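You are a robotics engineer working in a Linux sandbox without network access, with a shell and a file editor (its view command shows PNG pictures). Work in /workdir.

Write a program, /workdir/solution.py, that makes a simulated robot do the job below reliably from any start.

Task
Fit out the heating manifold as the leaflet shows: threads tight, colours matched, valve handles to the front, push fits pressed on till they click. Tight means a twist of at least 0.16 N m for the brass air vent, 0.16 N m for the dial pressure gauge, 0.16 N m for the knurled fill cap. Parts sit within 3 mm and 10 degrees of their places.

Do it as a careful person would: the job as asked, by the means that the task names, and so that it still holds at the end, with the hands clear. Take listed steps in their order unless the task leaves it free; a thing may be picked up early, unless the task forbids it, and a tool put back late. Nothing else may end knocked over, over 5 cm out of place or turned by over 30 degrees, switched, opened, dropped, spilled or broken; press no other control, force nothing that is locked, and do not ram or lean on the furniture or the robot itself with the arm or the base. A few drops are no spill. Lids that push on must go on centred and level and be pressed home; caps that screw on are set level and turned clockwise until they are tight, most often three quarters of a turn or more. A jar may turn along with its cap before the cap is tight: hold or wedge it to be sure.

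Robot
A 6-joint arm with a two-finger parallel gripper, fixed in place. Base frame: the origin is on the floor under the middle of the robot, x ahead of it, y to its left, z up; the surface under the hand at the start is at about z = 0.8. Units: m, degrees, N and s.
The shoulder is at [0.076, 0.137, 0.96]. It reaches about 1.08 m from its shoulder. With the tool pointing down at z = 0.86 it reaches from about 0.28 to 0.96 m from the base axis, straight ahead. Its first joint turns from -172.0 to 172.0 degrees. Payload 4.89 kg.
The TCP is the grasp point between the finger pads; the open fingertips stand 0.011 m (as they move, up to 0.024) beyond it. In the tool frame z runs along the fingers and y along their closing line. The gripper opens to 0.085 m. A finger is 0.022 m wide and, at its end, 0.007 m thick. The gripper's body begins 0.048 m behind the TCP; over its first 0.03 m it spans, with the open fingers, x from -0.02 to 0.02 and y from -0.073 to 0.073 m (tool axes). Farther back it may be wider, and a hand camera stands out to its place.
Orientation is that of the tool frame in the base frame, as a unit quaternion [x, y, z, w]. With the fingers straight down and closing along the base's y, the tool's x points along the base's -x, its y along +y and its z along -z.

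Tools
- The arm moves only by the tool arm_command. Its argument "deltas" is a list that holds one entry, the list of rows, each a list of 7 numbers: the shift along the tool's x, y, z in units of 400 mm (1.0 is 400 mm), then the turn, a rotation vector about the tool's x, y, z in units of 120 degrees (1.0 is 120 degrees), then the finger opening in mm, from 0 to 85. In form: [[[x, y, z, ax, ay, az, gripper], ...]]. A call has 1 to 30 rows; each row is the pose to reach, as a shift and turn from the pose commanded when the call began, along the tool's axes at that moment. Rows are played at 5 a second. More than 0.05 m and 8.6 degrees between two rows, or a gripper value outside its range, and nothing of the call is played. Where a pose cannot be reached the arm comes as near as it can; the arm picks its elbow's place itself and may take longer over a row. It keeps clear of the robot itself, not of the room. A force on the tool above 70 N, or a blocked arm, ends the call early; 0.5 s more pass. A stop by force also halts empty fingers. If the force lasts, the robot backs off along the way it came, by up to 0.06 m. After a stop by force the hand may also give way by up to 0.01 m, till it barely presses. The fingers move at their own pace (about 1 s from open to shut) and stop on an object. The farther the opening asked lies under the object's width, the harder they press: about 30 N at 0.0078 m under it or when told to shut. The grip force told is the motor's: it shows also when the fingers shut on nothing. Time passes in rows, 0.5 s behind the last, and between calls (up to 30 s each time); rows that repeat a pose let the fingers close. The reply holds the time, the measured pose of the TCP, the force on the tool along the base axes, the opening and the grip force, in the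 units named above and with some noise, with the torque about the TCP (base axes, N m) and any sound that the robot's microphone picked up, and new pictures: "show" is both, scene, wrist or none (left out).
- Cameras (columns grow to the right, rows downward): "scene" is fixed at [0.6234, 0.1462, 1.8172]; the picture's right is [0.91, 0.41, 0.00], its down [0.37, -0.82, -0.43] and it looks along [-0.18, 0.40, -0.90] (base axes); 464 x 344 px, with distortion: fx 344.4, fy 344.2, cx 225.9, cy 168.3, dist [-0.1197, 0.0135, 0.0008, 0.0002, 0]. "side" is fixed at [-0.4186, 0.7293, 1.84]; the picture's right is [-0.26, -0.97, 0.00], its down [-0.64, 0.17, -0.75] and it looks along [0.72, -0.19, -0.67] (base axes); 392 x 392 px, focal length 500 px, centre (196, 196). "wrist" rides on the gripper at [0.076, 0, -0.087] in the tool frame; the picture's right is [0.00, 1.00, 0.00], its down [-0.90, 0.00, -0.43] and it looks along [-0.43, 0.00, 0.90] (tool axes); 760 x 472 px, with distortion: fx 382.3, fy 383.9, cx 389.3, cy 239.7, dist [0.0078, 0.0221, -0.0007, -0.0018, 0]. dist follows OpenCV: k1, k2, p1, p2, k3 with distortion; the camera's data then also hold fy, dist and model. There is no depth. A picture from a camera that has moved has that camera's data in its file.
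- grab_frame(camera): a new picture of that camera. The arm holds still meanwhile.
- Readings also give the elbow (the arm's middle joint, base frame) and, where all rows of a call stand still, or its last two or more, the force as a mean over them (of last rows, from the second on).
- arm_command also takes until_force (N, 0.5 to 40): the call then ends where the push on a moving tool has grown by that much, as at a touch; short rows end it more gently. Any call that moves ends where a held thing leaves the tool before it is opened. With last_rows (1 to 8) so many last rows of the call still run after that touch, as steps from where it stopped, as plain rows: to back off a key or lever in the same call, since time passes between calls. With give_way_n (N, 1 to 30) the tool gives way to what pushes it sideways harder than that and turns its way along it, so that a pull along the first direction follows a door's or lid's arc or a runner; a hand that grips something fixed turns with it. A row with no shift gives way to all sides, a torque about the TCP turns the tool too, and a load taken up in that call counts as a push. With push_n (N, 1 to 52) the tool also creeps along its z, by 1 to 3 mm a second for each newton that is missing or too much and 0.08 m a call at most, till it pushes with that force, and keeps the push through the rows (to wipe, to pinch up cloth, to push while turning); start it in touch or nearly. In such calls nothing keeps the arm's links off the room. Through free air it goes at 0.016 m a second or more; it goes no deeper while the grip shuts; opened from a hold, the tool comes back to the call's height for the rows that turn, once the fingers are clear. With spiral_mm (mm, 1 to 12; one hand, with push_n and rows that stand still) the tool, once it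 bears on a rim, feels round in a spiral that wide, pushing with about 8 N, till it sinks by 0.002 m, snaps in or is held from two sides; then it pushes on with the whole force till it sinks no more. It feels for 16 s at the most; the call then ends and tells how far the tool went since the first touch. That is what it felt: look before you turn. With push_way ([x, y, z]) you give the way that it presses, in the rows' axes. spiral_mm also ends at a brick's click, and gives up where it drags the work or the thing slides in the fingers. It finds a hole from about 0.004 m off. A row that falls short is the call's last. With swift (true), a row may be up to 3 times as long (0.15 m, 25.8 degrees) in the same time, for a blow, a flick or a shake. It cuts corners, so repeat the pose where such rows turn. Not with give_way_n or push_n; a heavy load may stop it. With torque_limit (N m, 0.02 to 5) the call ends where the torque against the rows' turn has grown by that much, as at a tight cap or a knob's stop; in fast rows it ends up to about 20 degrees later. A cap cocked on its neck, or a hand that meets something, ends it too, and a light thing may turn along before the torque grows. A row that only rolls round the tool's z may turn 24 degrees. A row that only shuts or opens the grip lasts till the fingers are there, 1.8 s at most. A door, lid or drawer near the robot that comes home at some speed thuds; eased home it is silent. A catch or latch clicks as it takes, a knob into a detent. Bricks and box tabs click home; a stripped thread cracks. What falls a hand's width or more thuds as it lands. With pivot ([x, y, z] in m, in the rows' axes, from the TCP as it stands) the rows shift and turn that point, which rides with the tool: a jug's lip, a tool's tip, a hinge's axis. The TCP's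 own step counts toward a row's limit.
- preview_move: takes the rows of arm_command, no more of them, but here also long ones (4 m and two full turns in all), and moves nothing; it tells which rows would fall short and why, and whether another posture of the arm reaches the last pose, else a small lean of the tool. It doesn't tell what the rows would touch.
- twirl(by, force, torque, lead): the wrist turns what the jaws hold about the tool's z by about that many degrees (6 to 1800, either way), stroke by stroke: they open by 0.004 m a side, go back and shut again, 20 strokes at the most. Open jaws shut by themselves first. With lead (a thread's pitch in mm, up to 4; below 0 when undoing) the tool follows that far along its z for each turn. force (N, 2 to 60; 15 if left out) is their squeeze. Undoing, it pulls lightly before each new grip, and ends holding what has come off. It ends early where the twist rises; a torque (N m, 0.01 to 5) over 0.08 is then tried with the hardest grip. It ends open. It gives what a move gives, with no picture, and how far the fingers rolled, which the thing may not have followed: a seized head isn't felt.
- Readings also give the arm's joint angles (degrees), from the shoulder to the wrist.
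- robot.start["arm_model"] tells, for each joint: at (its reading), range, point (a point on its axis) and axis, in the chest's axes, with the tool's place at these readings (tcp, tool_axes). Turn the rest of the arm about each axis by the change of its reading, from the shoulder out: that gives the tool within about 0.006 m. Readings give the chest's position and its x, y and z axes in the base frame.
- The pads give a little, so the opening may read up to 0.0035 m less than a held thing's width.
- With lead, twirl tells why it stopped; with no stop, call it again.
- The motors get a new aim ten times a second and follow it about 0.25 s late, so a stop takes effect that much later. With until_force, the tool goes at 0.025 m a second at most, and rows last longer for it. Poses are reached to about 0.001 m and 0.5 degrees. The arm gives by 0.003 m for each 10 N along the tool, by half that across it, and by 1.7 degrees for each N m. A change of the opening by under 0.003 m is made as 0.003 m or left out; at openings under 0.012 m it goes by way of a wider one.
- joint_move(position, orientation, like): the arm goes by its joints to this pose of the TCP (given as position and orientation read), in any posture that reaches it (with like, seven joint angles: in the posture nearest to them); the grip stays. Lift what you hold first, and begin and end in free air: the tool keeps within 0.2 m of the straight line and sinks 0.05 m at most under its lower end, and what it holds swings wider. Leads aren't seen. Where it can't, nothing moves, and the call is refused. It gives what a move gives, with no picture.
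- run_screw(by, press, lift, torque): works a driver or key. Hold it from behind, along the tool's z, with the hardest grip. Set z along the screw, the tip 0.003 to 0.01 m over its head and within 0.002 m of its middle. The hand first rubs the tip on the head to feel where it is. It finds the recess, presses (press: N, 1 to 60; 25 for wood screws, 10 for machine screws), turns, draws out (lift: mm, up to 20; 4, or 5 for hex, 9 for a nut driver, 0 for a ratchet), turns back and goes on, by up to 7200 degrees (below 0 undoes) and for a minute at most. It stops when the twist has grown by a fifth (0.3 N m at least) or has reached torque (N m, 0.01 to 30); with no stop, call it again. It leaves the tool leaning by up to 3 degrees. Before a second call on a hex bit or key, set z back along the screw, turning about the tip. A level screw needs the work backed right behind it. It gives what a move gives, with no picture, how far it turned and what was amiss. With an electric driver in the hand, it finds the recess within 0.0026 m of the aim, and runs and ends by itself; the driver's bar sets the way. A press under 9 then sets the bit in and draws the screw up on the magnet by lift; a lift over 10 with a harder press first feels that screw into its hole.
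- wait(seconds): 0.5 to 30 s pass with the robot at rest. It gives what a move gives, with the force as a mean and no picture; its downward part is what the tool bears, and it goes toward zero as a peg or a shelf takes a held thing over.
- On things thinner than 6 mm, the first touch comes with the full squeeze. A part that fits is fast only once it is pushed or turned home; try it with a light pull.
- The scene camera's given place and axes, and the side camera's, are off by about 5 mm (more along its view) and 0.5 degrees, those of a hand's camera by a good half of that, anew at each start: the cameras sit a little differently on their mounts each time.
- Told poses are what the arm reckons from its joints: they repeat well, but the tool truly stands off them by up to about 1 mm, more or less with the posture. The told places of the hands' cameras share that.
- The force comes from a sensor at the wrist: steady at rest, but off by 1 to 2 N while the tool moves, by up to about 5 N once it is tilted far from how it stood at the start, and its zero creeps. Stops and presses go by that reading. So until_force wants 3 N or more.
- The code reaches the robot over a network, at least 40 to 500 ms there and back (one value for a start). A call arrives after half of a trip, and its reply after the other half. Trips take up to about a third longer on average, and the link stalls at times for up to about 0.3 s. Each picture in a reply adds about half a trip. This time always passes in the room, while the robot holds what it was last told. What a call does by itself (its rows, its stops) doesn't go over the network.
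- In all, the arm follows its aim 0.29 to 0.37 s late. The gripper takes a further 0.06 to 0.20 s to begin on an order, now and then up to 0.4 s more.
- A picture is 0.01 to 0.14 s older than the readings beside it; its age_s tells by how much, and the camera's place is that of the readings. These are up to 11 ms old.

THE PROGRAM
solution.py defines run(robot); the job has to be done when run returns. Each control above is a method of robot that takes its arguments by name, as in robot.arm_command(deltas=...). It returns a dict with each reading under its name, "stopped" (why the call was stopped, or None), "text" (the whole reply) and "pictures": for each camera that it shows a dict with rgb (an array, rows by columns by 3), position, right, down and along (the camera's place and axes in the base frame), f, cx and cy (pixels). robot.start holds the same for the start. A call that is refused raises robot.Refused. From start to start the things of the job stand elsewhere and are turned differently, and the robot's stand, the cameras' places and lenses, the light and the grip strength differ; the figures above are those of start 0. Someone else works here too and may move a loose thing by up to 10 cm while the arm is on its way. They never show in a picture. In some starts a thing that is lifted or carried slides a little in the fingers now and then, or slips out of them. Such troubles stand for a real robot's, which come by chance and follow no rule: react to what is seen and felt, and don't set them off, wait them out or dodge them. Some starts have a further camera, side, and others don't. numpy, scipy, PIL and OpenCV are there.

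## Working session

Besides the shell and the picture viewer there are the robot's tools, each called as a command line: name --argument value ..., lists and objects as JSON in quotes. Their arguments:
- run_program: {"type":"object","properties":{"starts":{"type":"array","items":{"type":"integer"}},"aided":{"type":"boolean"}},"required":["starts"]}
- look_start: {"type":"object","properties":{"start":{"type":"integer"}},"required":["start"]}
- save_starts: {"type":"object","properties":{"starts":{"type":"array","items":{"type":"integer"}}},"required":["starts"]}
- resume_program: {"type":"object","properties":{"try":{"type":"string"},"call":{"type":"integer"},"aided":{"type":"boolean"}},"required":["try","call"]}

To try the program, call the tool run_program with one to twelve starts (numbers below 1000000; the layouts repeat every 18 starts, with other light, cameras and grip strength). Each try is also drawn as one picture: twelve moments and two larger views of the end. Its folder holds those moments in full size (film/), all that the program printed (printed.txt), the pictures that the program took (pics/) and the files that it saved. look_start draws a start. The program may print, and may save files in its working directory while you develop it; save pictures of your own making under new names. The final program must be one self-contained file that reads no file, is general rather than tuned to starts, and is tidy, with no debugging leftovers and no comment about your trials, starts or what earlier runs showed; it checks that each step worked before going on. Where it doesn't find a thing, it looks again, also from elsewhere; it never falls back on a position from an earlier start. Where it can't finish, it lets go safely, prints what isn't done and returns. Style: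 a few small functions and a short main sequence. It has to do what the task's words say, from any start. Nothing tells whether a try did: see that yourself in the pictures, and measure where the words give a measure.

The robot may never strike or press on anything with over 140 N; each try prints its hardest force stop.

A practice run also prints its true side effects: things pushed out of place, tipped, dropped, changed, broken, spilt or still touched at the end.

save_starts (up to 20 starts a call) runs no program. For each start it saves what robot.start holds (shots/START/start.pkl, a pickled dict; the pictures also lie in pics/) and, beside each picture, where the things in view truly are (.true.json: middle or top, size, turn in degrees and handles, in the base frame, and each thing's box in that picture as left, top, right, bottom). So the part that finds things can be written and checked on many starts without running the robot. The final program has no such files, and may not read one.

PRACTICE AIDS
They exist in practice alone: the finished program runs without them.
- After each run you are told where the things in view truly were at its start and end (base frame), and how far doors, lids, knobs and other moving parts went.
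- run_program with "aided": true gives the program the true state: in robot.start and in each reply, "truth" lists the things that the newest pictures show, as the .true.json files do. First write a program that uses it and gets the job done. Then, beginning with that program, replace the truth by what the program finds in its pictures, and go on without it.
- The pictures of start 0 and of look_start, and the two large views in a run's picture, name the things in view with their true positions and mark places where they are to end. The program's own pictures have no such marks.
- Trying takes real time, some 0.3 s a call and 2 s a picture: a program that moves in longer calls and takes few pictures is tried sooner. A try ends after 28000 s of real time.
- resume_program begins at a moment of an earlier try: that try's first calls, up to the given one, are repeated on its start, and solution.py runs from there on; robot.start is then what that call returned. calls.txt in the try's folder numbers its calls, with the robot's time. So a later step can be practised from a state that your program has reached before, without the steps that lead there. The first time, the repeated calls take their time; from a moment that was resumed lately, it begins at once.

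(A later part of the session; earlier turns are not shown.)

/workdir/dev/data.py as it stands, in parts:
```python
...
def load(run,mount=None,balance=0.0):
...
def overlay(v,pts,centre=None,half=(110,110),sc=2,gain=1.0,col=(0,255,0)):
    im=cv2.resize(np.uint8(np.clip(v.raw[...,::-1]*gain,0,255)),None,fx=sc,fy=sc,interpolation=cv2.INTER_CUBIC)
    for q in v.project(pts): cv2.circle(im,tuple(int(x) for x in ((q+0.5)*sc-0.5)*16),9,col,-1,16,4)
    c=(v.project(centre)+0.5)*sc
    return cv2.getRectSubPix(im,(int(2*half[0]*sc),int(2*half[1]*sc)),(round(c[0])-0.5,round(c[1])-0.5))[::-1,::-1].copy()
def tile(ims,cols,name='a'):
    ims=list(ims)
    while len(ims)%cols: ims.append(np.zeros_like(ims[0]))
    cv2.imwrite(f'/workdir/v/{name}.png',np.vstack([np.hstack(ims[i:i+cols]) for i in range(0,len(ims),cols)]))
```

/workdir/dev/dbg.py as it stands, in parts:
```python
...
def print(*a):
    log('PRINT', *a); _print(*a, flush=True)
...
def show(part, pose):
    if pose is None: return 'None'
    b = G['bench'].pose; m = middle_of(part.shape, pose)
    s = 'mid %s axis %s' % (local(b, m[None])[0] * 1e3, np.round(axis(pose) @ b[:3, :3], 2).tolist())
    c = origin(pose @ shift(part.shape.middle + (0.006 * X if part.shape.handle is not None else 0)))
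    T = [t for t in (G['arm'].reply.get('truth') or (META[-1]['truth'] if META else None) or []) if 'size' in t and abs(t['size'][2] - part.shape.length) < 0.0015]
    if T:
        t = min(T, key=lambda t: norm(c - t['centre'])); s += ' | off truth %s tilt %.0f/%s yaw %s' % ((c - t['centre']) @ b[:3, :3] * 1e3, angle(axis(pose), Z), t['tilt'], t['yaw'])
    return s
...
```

```bash
cd /workdir
for s in 3 14 12 4 7 9; do echo "== $s"; grep "VERIFY\|askew\|turn_to_front" runs/014_start$s/log.txt | grep -v "air vent\|gauge\|fill cap" | sed 's/ *VERIFY//; s/off truth//' | cut -c1-150; done | head -150
```

```text
== 3
 967.6 red valve 1.14 [-0.5 -0.1  0.4  0.1  0.8  0.5]   [-1.7  1.1  2. ] tilt 1/0 yaw -33.0
1023.4 blue valve 1.34 [-0.6 -0.5  0.6 -0.6  0.7  1.3]   [-0.6  1.2  2.2] tilt 1/0 yaw -43.0
1075.8 yellow valve 1.09 [-1.1 -0.4  0.9  0.3 -0.   3.7]   [-0.7  0.8  2.5] tilt 0/1 yaw -34.0
1132.9 red tail 1.50 [-0.6 -0.2 -0.2  0.5 -0.4  0. ]   [0.2 0.8 1.4] tilt 1/0 yaw 45.0
1140.1 red valve 0.98 [-0.8  0.1  0.5  0.2  0.4  4.2]   [-0.6  0.6  2.2] tilt 0/0 yaw -33.0
1196.1 blue tail 1.34 [-1.  -0.3 -0.5  0.2 -0.3  0. ]   [-0.6  0.5  1.2] tilt 0/0 yaw -48.0
1205.0 blue valve 1.29 [-0.3  0.1  0.6  0.5 -0.3  1.2]   [0.2 0.8 2.3] tilt 1/0 yaw -43.0
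1269.7 yellow tail 1.32 [-0.6  0.   2.1  0.9  0.2  0. ]   [0.4 1.3 3.8] tilt 1/0 yaw 53.0
1278.4 yellow valve 1.10 [-0.7 -0.1  0.8  0.5  0.4  3.2]   [-1.   1.   2.4] tilt 1/0 yaw -34.0
1331.6 cap on the red tail 1.36 [-1.1 -1.   0.4 -2.  -3.5 -0. ]   [-1.2  0.4  2. ] tilt 4/0 yaw 5.0
1340.2 red valve 1.19 [-0.9 -0.5  0.3 -0.4 -0.2  5.5]   [-0.9  0.5  1.9] tilt 0/0 yaw -33.0
1340.2 #436 turn_to_front red valve cpu 282
1353.4 PRINT red valve: its handle was askew
1364.8 red valve 1.18 [-0.9 -1.1  0.4  1.  -0.5  6.2]   [0.1 0.7 2. ] tilt 1/2 yaw -38.0
1364.8 #448 turn_to_front red valve cpu 283
1377.5 PRINT red valve: its handle was askew
1387.1 red valve 1.09 [-1.4 -0.5  0.5  1.6 -0.4  3. ]   [-0.   1.2  2.1] tilt 2/2 yaw -40.0
1437.5 cap on the blue tail 1.52 [-1.  -0.6  0.7 -1.2 -0.7 -0. ]   [-0.3  0.7  2.3] tilt 1/0 yaw -9.0
1445.5 blue valve 1.21 [-0.7 -0.1 -0.2  0.  -0.7  1.5]   [-0.3  0.9  1.4] tilt 1/0 yaw -43.0
1514.9 cap on the yellow tail 1.31 [-1.4 -1.3  1.6 -1.  -0.4  0. ]   [-0.2  1.3  2.1] tilt 1/0 yaw 91.0
1522.8 yellow valve 1.00 [-1.5 -0.6 -0.   0.2  0.6  5.3]   [-0.3  1.2  1.5] tilt 1/0 yaw -34.0
1522.8 #525 turn_to_front yellow valve cpu 291
1535.8 PRINT yellow valve: its handle was askew
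1547.0 yellow valve 1.10 [ 0.  -1.3  0.   0.9 -1.7  5.6]   [-0.4  0.7  1.7] tilt 2/1 yaw -40.0
1547.0 #537 turn_to_front yellow valve cpu 291
1560.1 PRINT yellow valve: its handle was askew
1570.9 yellow valve 1.06 [ 0.3 -1.3  0.4  0.9 -1.6  3.3]   [ 0.  -0.4  2.1] tilt 2/1 yaw -42.0
== 14
 750.5 red valve 1.17 [ 0.4  0.2  0.9 -0.1  0.  -0.2]   [-1.8  0.1  0.9] tilt 0/0 yaw -45.0
 823.8 blue valve 1.35 [ 0.3  0.2  0.9 -0.1  0.5  0.8]   [-1.7  0.1  0.9] tilt 1/0 yaw -44.0
 884.1 yellow valve 1.23 [-0.4  0.1  1.  -0.5  0.5  1. ]   [-1.7  0.6  1. ] tilt 1/0 yaw -43.0
 964.5 red tail 1.44 [ 0.2  0.2  1.4  0.5 -0.6  0. ]   [-1.1  0.   1.5] tilt 1/0 yaw 61.0
 973.6 red valve 1.16 [ 0.3  0.4  0.7 -0.   0.2 -4.9]   [-1.6 -0.2  0.8] tilt 0/0 yaw -49.0
 973.6 #260 turn_to_front red valve cpu 156
 987.7 PRINT red valve: its handle was askew
 999.8 red valve 1.18 [ 0.2  0.3  0.4 -0.4 -0.  -4.5]   [-1.7 -0.   0.5] tilt 0/0 yaw -49.0
 999.8 #272 turn_to_front red valve cpu 156
1014.2 PRINT red valve: its handle was askew
1025.0 red valve 1.16 [ 0.3  0.3  0.5 -0.2 -0.1 -4. ]   [-1.5 -0.2  0.5] tilt 0/0 yaw -49.0
1088.8 blue tail 1.40 [-0.4  0.3  1.1 -0.  -0.9 -0. ]   [-2.  -0.   1.1] tilt 1/0 yaw -5.0
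1098.7 blue valve 1.24 [0.1 0.3 0.6 0.1 0.2 0.1]   [-1.3 -0.1  0.5] tilt 0/0 yaw -44.0
1162.9 yellow tail 1.27 [ 0.2 -0.4 -0.4 -0.4 -1.  -0. ]   [-2.   0.2 -0.4] tilt 1/0 yaw -9.0
1171.6 yellow valve 1.13 [-0.6  0.4  0.4 -0.1  1.  -0.2]   [-1.9  1.4  0.3] tilt 1/0 yaw -43.0
1224.9 cap on the red tail 1.58 [-0.2  0.4  1.2  0.4 -0.4 -0. ]   [-1.4  0.3  1.1] tilt 1/0 yaw -105.0
1232.7 red valve 1.13 [-0.5  0.4  0.6  0.3  0.1 -4.8]   [-1.7 -0.1  0.6] tilt 0/0 yaw -48.0
1232.7 #372 turn_to_front red valve cpu 179
1246.7 PRINT red valve: its handle was askew
1258.2 red valve 1.18 [ 0.   0.1  0.7 -0.2 -0.4 -3.2]   [-1.8 -0.7  0.7] tilt 0/0 yaw -49.0
1317.9 cap on the blue tail 1.49 [-1.3 -0.5  1.  -0.5 -1.9 -0. ]   [-1.2 -0.1  1.1] tilt 2/0 yaw 121.0
1327.1 blue valve 1.21 [-0.4 -0.1  0.6  0.1 -0.4  1. ]   [-1.5 -0.3  0.7] tilt 0/0 yaw -44.0
1417.9 cap on the yellow tail 1.39 [-2.3 -0.6  1.1 -0.1 -0.1  0. ]   [-2.2  0.4  1.2] tilt 0/1 yaw -93.0
1427.1 yellow valve 1.06 [-0.2 -0.2  0.   0.3 -1.8  1.2]   [-1.4 -0.1  0.3] tilt 2/1 yaw -44.0
== 12
 735.1 red valve 1.09 [-0.3  0.1  0.5 -0.1  0.8 -0.7]   [1.4 0.2 1.2] tilt 1/0 yaw -63.0
1288.9 yellow valve 1.17 [-0.1  0.   0.7 -0.2 -0.5 -2.7]   [ 1.2 -0.2  1.5] tilt 1/0 yaw -59.0
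1347.2 red tail 1.50 [ 0.4  0.1  1.   0.1 -0.5 -0. ]   [-0.7 -0.5  1.7] tilt 1/0 yaw 7.0
1354.6 red valve 1.18 [ 0.3  0.4  0.6 -0.2  0.4 -4.5]   [0.9 0.2 1.3] tilt 0/0 yaw -63.0
1412.6 yellow tail 1.36 [-0.3 -0.1  0.9 -1.  -0.   0. ]   [-0.4  0.4  1.6] tilt 1/0 yaw 10.0
1421.1 yellow valve 1.11 [ 0.   0.3  0.6 -0.9  0.4 -1.9]   [ 1.2 -0.2  1.3] tilt 1/0 yaw -58.0
1614.1 cap on the red tail 1.44 [ 0.3  1.1  1.7  0.1 -0.2  0. ]   [-0.5 -0.6  2.4] tilt 0/0 yaw -107.0
1622.0 red valve 1.22 [-0.1  0.7  0.7 -0.1  0.1 -5.3]   [ 1.6 -0.6  1.4] tilt 0/0 yaw -63.0
1622.0 #582 turn_to_front red valve cpu 274
1635.7 PRINT red valve: its handle was askew
1646.6 red valve 1.20 [-0.3  1.5  0.9 -1.9 -0.  -2.2]   [0.7 0.2 1.6] tilt 2/2 yaw -58.0
2713.9 yellow valve 1.15 [-0.1  0.7  0.5 -0.1 -0.  -2.7]   [ 0.8 -1.1  1.3] tilt 0/0 yaw -58.0
== 4
 671.6 red valve 1.14 [-1.   0.3  0.2  0.2  1.  -1.4]   [0.  0.9 0.8] tilt 1/0 yaw -45.0
 740.5 blue valve 1.27 [-0.3  0.4  1.   0.1  0.6  2.6]   [0.5 0.1 1.8] tilt 1/0 yaw -42.0
 821.3 yellow valve 1.12 [ 0.5  0.3  0.7 -0.  -2.  -2. ]   [-1.7 -1.   1.7] tilt 2/0 yaw -27.0
 879.8 red tail 1.47 [ 0.2  0.4  0.9 -0.1 -2.3  0. ]   [-0.2 -0.3  1.7] tilt 2/0 yaw 42.0
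 888.9 red valve 1.17 [-0.4  0.5  0.7 -0.1  0.7  0.4]   [0.1 0.2 1.3] tilt 1/0 yaw -45.0
 948.8 blue tail 1.42 [-0.4  0.3  0.3  0.4 -1.   0. ]   [-0.1  0.4  1. ] tilt 1/0 yaw -33.0
 956.1 blue valve 1.15 [-0.4  0.4  0.9  0.2  1.   2.3]   [0.3 0.2 1.5] tilt 1/0 yaw -42.0
1020.6 yellow tail 1.31 [-1.1  0.  -0.8 -0.7  0.7  0. ]   [-0.5  1.1 -0. ] tilt 1/0 yaw 58.0
1029.6 yellow valve 0.99 [-0.3  0.3  0.4  0.1  0.3 -3.9]   [-2.   0.1  1.1] tilt 0/0 yaw -27.0
1107.2 cap on the red tail 1.47 [-1.2  0.8  1.   0.7 -0.7  0. ]   [-0.  -0.2  1.8] tilt 1/0 yaw -121.0
1116.4 red valve 1.14 [-0.2  0.4  0.3 -0.1 -1.1  0.7]   [ 0.  -0.1  1.2] tilt 1/0 yaw -45.0
1272.5 cap on the blue tail 1.59 [-0.8  0.7  1.   0.6 -0.1 -0. ]   [-0.5 -0.2  1.8] tilt 1/0 yaw 149.0
1281.5 blue valve 1.20 [-0.2  0.3  0.2 -0.3 -0.4  3.1]   [ 0.2 -0.   1. ] tilt 1/0 yaw -42.0
1335.0 cap on the yellow tail 1.47 [-0.4  0.5  1.2  0.2  0.1 -0. ]   [-0.1  0.1  2. ] tilt 0/0 yaw -164.0
1342.8 yellow valve 1.02 [-0.5  0.6  0.6  0.3  0.9 -6. ]   [-1.9  0.4  1.3] tilt 1/0 yaw -27.0
1342.8 #456 turn_to_front yellow valve cpu 208
1356.7 PRINT yellow valve: its handle was askew
1368.5 yellow valve 1.02 [-0.5 -0.3  0.7  2.3 -2.   0.8]   [-0.8  0.1  0.7] tilt 3/2 yaw -37.0
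== 7
 972.6 red valve 1.33 [-0.1  0.1  0.4 -0.7  0.2  0.5]   [-0.7  0.7  1.1] tilt 1/0 yaw -45.0
1028.0 blue valve 1.30 [-0.7  0.1  0.4  0.1  1.8 -2.4]   [0.4 1.4 1. ] tilt 2/0 yaw -45.0
1106.0 yellow valve 1.25 [-0.4  0.1  0.4  0.   0.9 -1.6]   [0.7 1.1 1.1] tilt 1/0 yaw -54.0
1166.0 red tail 1.47 [-0.2  0.3  0.6  0.1 -0.6  0. ]   [0.1 0.4 1.5] tilt 1/0 yaw 10.0
1175.0 red valve 1.23 [-0.3  0.4  0.6 -0.2  0.6  0.5]   [ 0.  -0.1  1.3] tilt 1/0 yaw -45.0
1240.1 blue tail 1.47 [-0.4  0.1  0.5  0.1 -1.1  0. ]   [-0.1  0.3  1.3] tilt 1/0 yaw -5.0
1248.7 blue valve 1.23 [-1.   0.3 -0.   0.1  0.8 -2.1]   [-0.1  0.5  0.6] tilt 1/0 yaw -45.0
1314.0 yellow tail 1.41 [ 0.7  0.1 -0.9  0.1 -2.9  0. ]   [ 0.1 -0.8 -0.2] tilt 3/0 yaw 57.0
1323.2 yellow valve 1.10 [ 0.1  0.6  0.2  0.6 -0.3  0.7]   [1.1 0.5 1. ] tilt 1/0 yaw -54.0
1378.2 cap on the red tail 1.53 [-0.8  0.2  0.5 -0.   0.8  0. ]   [-0.1  0.7  1.2] tilt 1/0 yaw 156.0
1386.9 red valve 1.24 [-0.1  0.3  0.1  0.1 -0.5  0.2]   [ 0.2 -0.2  0.7] tilt 1/0 yaw -45.0
1444.4 cap on the blue tail 1.53 [-0.3  0.8  2.2  0.2 -0.1 -0. ]   [-0.   0.9  1.8] tilt 0/0 yaw 103.0
1453.4 blue valve 1.20 [-0.2  0.4  0.6  0.3  0.3 -0.7]   [ 0.3 -0.2  1.1] tilt 0/0 yaw -45.0
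1510.9 cap on the yellow tail 1.51 [-0.8  0.1  0.6  0.1  0.3  0. ]   [0.1 0.8 1.3] tilt 0/0 yaw 75.0
1518.9 yellow valve 1.07 [-0.4  0.2  0.7 -0.1  0.8 -4.5]   [0.6 0.9 1.2] tilt 1/0 yaw -54.0
1518.9 #501 turn_to_front yellow valve cpu 234
1532.2 PRINT yellow valve: its handle was askew
1543.5 yellow valve 1.17 [-0.1  0.7  0.6 -0.5 -0.3 -3.3]   [ 0.6 -0.1  1.2] tilt 1/1 yaw -49.0
== 9
 833.5 red valve 1.31 [ 0.3  0.2  0.5 -0.1  0.1  0.1]   [0.3 0.  0.9] tilt 0/0 yaw -45.0
 916.0 blue valve 1.39 [-0.4  0.2  0.7  0.2  0.2  1.1]   [0.6 0.2 1.1] tilt 0/1 yaw -44.0
 995.8 yellow valve 1.23 [-0.7  0.3  0.8  0.   0.3  4. ]   [-0.5  0.   1.2] tilt 0/0 yaw -33.0
1063.1 red tail 1.55 [ 0.1  0.4  0.8  0.3 -0.5  0. ]   [0.7 0.5 1.1] tilt 1/0 yaw 29.0
1072.8 red valve 1.24 [ 0.5  0.4  0.5 -0.3 -0.1 -0.1]   [ 0.4 -0.2  0.9] tilt 0/0 yaw -45.0
1149.0 blue tail 1.43 [-0.9  0.5  0.6 -0.1 -1.   0. ]   [ 0.6 -0.2  1. ] tilt 1/1 yaw -4.0
1159.5 blue valve 1.35 [-0.6  0.4  0.3  0.2 -0.2  1.3]   [0.7 0.3 0.7] tilt 0/1 yaw -44.0
1248.2 yellow tail 1.45 [ 0.3  0.3 -0.5  0.3 -2.5 -0. ]   [ 0.6 -0.7 -0.1] tilt 3/0 yaw -32.0
1258.3 yellow valve 1.19 [-0.6  0.1  0.4 -0.1  0.2  0.1]   [-0.3  0.5  0.8] tilt 0/0 yaw -39.0
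1321.1 cap on the red tail 1.66 [ 0.4  0.5  1.2  0.6 -0.2  0. ]   [0.5 0.  1.6] tilt 1/0 yaw -125.0
1330.6 red valve 1.23 [ 0.1  0.5  0.3  0.1  0.4 -0.1]   [0.5 0.1 0.7] tilt 0/0 yaw -45.0
1391.2 cap on the blue tail 1.74 [-0.3  0.2  1.2  0.5 -1.3  0. ]   [-0.2 -0.   1.7] tilt 1/0 yaw -158.0
1401.0 blue valve 1.30 [ 0.1  0.1  0.3  0.  -0.2  1.5]   [ 0.5 -0.2  0.9] tilt 0/0 yaw -44.0
1487.8 cap on the yellow tail 1.90 [-0.4  0.1  0.8  0.4  0.3 -0. ]   [0.1 0.2 1.3] tilt 1/0 yaw 84.0
1498.2 yellow valve 1.16 [-0.9  0.1  0.1  0.4  0.5  1.1]   [-0.1  1.   0.7] tilt 1/0 yaw -39.0
```

```bash
cd /workdir; grep -n "inspect cap on the yellow" runs/014_start3/log.txt | head -2; awk '$1>1446 && $1<1516' runs/014_start3/log.txt | cut -c1-220; echo; awk '$1>1024 && $1<1076' runs/014_start3/log.txt | cut -c1-220
```

```text
402:1445.5 #490 inspect cap on the yellow tail cpu 286
1454.9       settle 2 10 1.80
1454.9       settle 2 6 1.79
1454.9       settle 2 1 1.78
1469.8       settle 5 10 1.65
1469.8       settle 5 6 1.62
1469.8       settle 5 1 1.62
1469.8       mid [ 241.9 -156.2    7.5] axis [0.0, -0.0, 1.0] | off truth [-0.3  0.6  2.4] tilt 0/0 yaw -9.0
1469.8 #500 plan cap on the yellow tail cpu 289
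1469.8       lean 0 tip at [0.  0.  6.7] to_port True tool axis at goal [-0.0, -0.0, -1.0]
1469.8 #500 pick cap on the yellow tail cpu 289
1476.5       settle 1 1 2.04
1476.5       settle 6 1 1.64
1480.6     #504 {'until_force': 4} tcp [ 241.7 -155.9   25.3] roll 67 force=[0.4, 0.2, 0.2] gripper=0.0337
1484.2       width 24.9 grip 28
1484.2 #506 set_in cap on the yellow tail cpu 289
1489.4 #507 check_hold cap on the yellow tail cpu 290
1490.2       change [-0.   0.3  0.4  0.1  0.  -0. ] width 24.9
1490.2       before mid [ 27.6  -0.3 229.7] axis [-0.0, -0.0, 1.0] | off truth [ 0.4 -0.5  2.7] tilt 0/0 yaw 91.0
1490.2       after  mid [ 27.4  -0.1 230.1] axis [-0.0, -0.0, 1.0] | off truth [ 0.2 -0.3  3.1] tilt 0/0 yaw 91.0
1495.3     #510 {'until_force': 5} foot [ 29.   -0.2 170. ] roll -10 stopped=row 15: F force=[0.4, 0.4, 0.9] gripper=0.0249
1495.3 #510 let_go cap on the yellow tail cpu 290
1496.8     #511 {} tcp [ 29.1  -0.8 200.5] roll -10 heard=snap force=[0.1, 0.4, -0.1] gripper=0.0337
1498.3 #512 press_home cap on the yellow tail cpu 290
1504.8     #515 {'until_force': 28} tcp [ 28.7   0.4 217.5] roll -10 stopped=row 16: F force=[-0.1, 0.6, 0.6] gripper=0.0
1506.1 #516 verify cap on the yellow tail cpu 290
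1514.9       settle 2 2 1.31
1514.9       VERIFY cap on the yellow tail 1.31 [-1.4 -1.3  1.6 -1.  -0.4  0. ]  off truth [-0.2  1.3  2.1] tilt 1/0 yaw 91.0
1514.9 #521 verify yellow valve cpu 290

1031.4       settle 2 10 1.19
1031.4       settle 2 5 1.18
1031.4       settle 2 1 1.20
1031.4       mid [-262.8  -68.5   25. ] axis [0.0, -0.0, 1.0] | off truth [-2.4  1.5  3.1] tilt 0/0 yaw -45.0
1031.4 #295 plan yellow valve cpu 253
1031.4       lean 0 tip at [ 0.   0.  47.6] to_port True tool axis at goal [-0.0, 0.0, -1.0]
1031.4 #295 pick yellow valve cpu 254
1038.0       settle 1 1 1.14
1038.0       settle 3 1 1.14
1042.0     #299 {'until_force': 4} tcp [-262.7  -68.3   66.5] roll -49 force=[0.5, 0.0, 0.4] gripper=0.0352
1045.5       width 25.5 grip 27
1045.5 #301 set_in yellow valve cpu 255
1048.8 #302 check_hold yellow valve cpu 255
1049.7       change [ 0.6  0.1 -0.3 -0.2 -0.4  0.1] width 25.5
1049.7       before mid [ 29.5   0.4 135.6] axis [-0.0, 0.0, 1.0] | off truth [-1.8  0.5  2.7] tilt 0/1 yaw -34.0
1049.7       after  mid [ 29.7   0.  135.3] axis [-0.0, 0.01, 1.0] | off truth [-1.6  0.1  2.5] tilt 1/1 yaw -34.0
1053.5     #305 {'until_force': 5} foot [28.6  0.7 71. ] roll -85 stopped=row 9: F force=[-0.3, 0.1, -1.3] gripper=0.0255
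1055.2     #306 {'push_n': 8} foot [28.6  0.4 67.7] roll -85 force=[-0.7, -0.1, 3.8] gripper=0.0255
1055.2 #306 let_go yellow valve cpu 255
1058.6 #308 press_home yellow valve cpu 255
1065.4     #311 {'until_force': 28} tcp [ 28.5   0.8 140.1] roll -85 stopped=row 19: F heard=snap force=[0.3, 0.7, 2.7] gripper=0.0
1066.7 #312 verify yellow valve cpu 255
1075.8       settle 2 2 1.09
1075.8       VERIFY yellow valve 1.09 [-1.1 -0.4  0.9  0.3 -0.   3.7]  off truth [-0.7  0.8  2.5] tilt 0/1 yaw -34.0
1075.8 #317 inspect red tail cpu 255
```

```bash
cd /workdir/dev; cat > t9.py <<'E'
from data import *
import sys
def crops(run,tag,part,half=70,sc=3):
    V=[v for v in load(run) if v.tag==tag and v.meta['part']==part]; ims=[]
    for v in V:
        t=[t for t in v.meta['truth'] if part.split()[0] in t['name'] and part.split()[-1] in t['name']][0]
        ims.append(overlay(v,np.zeros((0,3)),np.array(t['centre']),(half,half),sc,gain=min(2.0,110/v.raw.mean()))); print(t['yaw'],t['tilt'],end='; ')
    return ims
if __name__=='__main__':
    ims=crops('014_start4','inspect','yellow valve',65,2)[:2]+crops('014_start4','pick','yellow valve',65,2)[:1]+crops('014_start4','verify','yellow valve',65,2)[:2]
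    ims+=crops('014_start12','inspect','blue valve',65,2)[:5]+crops('014_start13','inspect','yellow valve',65,2)[:5]+crops('014_start3','inspect','red valve',65,2)[:5]
    tile(ims,5)
E
OMP_NUM_THREADS=1 python t9.py
```

```text
-45.0 0; -45.0 0; -45.0 0; -27.0 0; -27.0 0; -27.0 0; -27.0 0; -27.0 0; -27.0 0; -37.0 2; -37.0 2; 163.0 90; 163.0 90; 163.0 90; 163.0 90; 163.0 90; -51.0 180; -51.0 180; 131.0 180; 131.0 180; 135.0 180; 135.0 180; 135.0 180; 135.0 180; 135.0 180; 135.0 180; 135.0 180; 135.0 180; 136.0 180; 136.0 180; 135.0 180; 135.0 180; 144.0 90; 144.0 90; 144.0 90; 144.0 90; 144.0 90; 54.0 90; 54.0 90; 54.0 90; 54.0 90; 54.0 90; 131.0 180; 131.0 180; 131.0 180; 131.0 180; 131.0 180; 135.0 180; 135.0 180; 135.0 180; 135.0 180; 135.0 180; 136.0 180; 136.0 180; 136.0 180; 136.0 180; 136.0 180; 135.0 180; 135.0 180; 135.0 180; 135.0 180; 135.0 180; 135.0 180; 135.0 180; 135.0 180; 135.0 180; 135.0 180; 133.0 180; 133.0 180; 133.0 180; 133.0 180; 133.0 180; 135.0 180; 135.0 180; 135.0 180; 135.0 180; 135.0 180; 22.0 90; 22.0 90; 22.0 90; 22.0 90; 22.0 90; 12.0 90; 12.0 90; 12.0 90; 12.0 90; 12.0 90; 56.0 90; 56.0 90; 56.0 90; 56.0 90; 56.0 90; 
```

View /workdir/v/a.png

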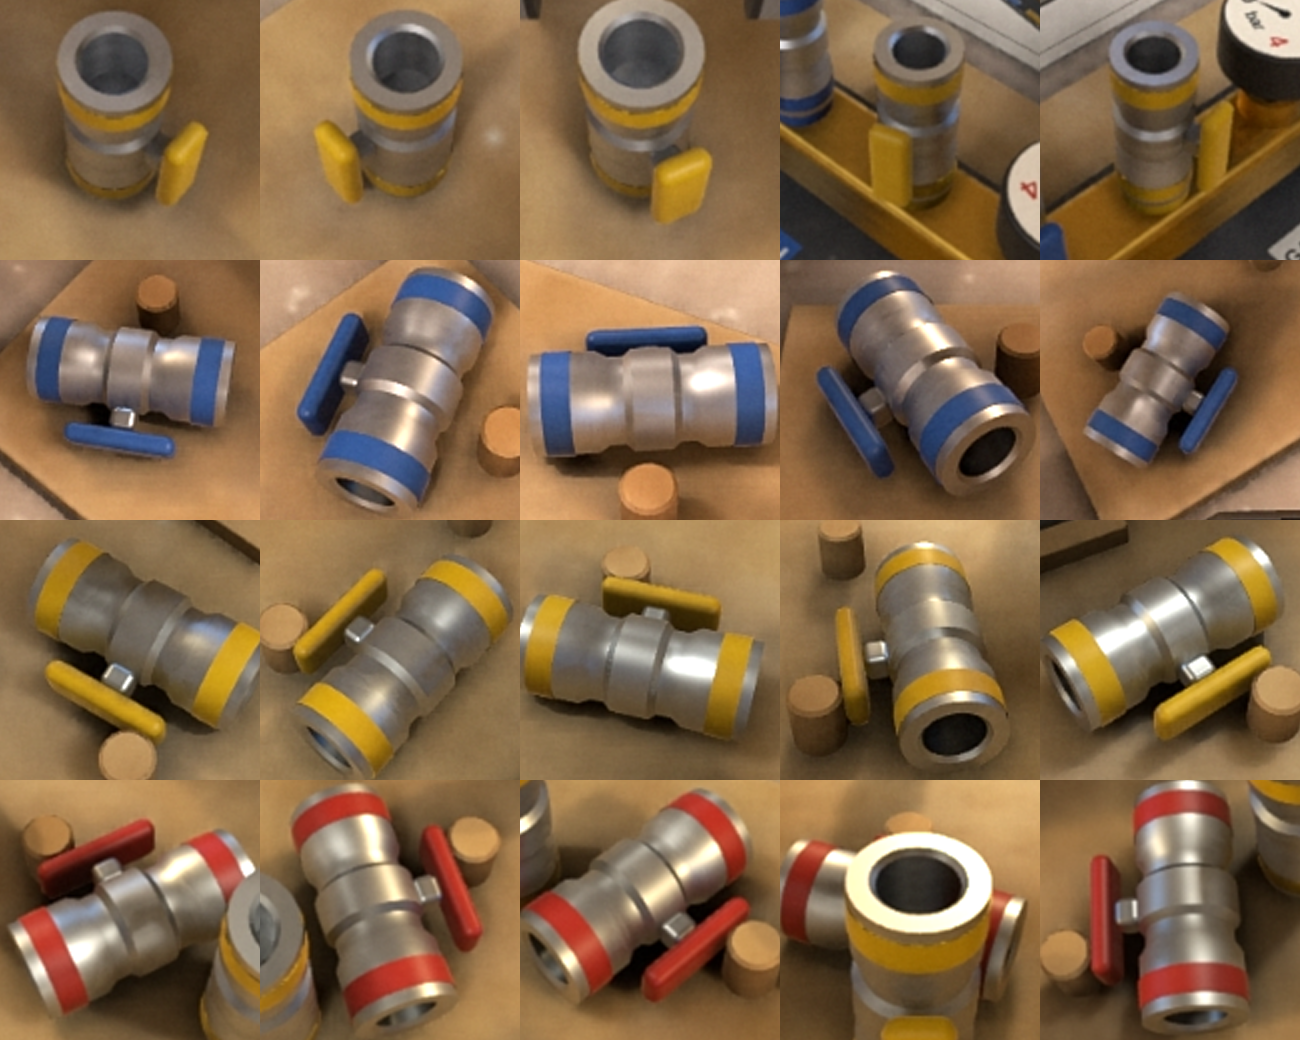

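```bash
cd /workdir/dev; cat > t12.py <<'E'
from t9 import *
a=crops('014_start12','inspect','blue valve',55,4); b=crops('014_start13','inspect','yellow valve',55,4); c=crops('014_start9','inspect','blue valve',55,4); d=crops('014_start12','pick','blue valve',70,440/140)
tile([a[7],a[8],c[0],b[12],b[13],c[1]],3)
E
OMP_NUM_THREADS=1 python t12.py >/dev/null; cd ..; awk '$1>735 && $1<900' runs/014_start12/log.txt | cut -c1-200 | grep -v settle | head -40
```

```text
 735.1       VERIFY red valve 1.09 [-0.3  0.1  0.5 -0.1  0.8 -0.7]  off truth [1.4 0.2 1.2] tilt 1/0 yaw -63.0
 735.1 #183 inspect blue valve cpu 183
 761.1       mid [-287.7   57.7    6.4] axis [0.48, -0.88, -0.0] | off truth [-0.6 -0.3  2.1] tilt 90/90 yaw 163.0
 761.1 #193 plan blue valve cpu 187
 761.1       lean 75 tip at [ 0.   2.3 57.4] to_port False tool axis at goal [-0.93, 0.24, -0.26]
 761.1 #193 pick blue valve cpu 193
 782.2     #197 {'until_force': 4} tcp [-273.5   27.5   27.9] roll -23 stopped=row 16: F force=[-0.5, -0.3, -0.2] gripper=0.0356
 786.2       width 25.2 grip 39
 786.2 #199 lay_down blue valve cpu 193
 793.1 #200 check_hold blue valve cpu 193
 794.0       change [-1.1  0.2  0.1  0.1  0.3  0. ] width 25.2
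 794.0       before mid [  30.5 -113.4   52.7] axis [0.0, -0.0, 1.0] | off truth [ 1.6  0.1 -0.1] tilt 0/180 yaw -51.0
 794.0       after  mid [  30.1 -114.3   52.8] axis [0.01, 0.0, 1.0] | off truth [ 1.3 -0.8 -0. ] tilt 0/180 yaw -51.0
 798.4     #202 {'until_force': 4} foot [  29.6 -115.    -7. ] roll 27 stopped=row 17: F force=[-2.1, -1.1, 1.0] gripper=0.0252
 798.4 #202 let_go blue valve cpu 193
 801.5 #204 inspect blue valve cpu 193
 813.4       mid [  28.8 -114.7   24.9] axis [-0.0, -0.0, 1.0] | off truth [-0.6 -0.3  2.1] tilt 0/180 yaw -51.0
 813.4 #209 plan blue valve cpu 195
 813.4       lean 0 tip at [ 0.   0.  23.6] to_port True tool axis at goal [-0.0, 0.0, -1.0]
 813.4 #209 pick blue valve cpu 197
 830.9     #214 {'until_force': 4} tcp [  28.5 -114.5   42.6] roll 132 force=[-0.1, 0.6, 0.3] gripper=0.0356
 834.4       width 25.9 grip 35
 834.4 #216 set_in blue valve cpu 197
 841.0 #217 check_hold blue valve cpu 197
 842.0       change [ 0.6 -0.1 -0.  -0.6  0.5 -0.3] width 25.9
 842.0       before mid [-29.1   0.3 136.3] axis [-0.0, -0.0, 1.0] | off truth [0.7 0.6 2.5] tilt 0/180 yaw 130.0
 842.0       after  mid [-28.9  -0.6 136.2] axis [0.01, -0.01, 1.0] | off truth [ 0.8 -0.3  2.4] tilt 1/180 yaw 130.0
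 846.3     #220 {'until_force': 5} foot [-28.9  -0.2  59.8] roll -42 force=[0.2, 0.3, -1.3] gripper=0.0259
 846.3 #220 let_go blue valve cpu 197
 849.6 #222 press_home blue valve cpu 197
 856.8     #225 {'until_force': 28} tcp [-29.2   0.8 140.8] roll -42 stopped=row 18: F force=[-0.3, -0.4, 2.0] gripper=0.0
 862.4     #227 {'until_force': 38} tcp [-28.8  -0.1 140.6] roll -42 stopped=row 17: F force=[0.1, 0.0, 3.2] gripper=0.0
 863.7 PRINT blue valve: it did not click
 863.7 #228 free_hand blue valve cpu 197
 865.5 #229 inspect blue valve cpu 197
 877.5       mid [-29.4  -0.4  89.5] axis [-0.0, -0.0, 1.0] | off truth [-0.8 -0.9  2.8] tilt 0/180 yaw 131.0
 877.5 #234 plan blue valve cpu 199
 877.5       lean 0 tip at [ 0.   0.  27.6] to_port True tool axis at goal [-0.0, 0.0, -1.0]
 877.5 #234 pick blue valve cpu 201
 891.1     #238 {'until_force': 4} tcp [-28.9   0.1 111. ] roll 22 force=[0.0, 0.7, 0.8] gripper=0.0356
```

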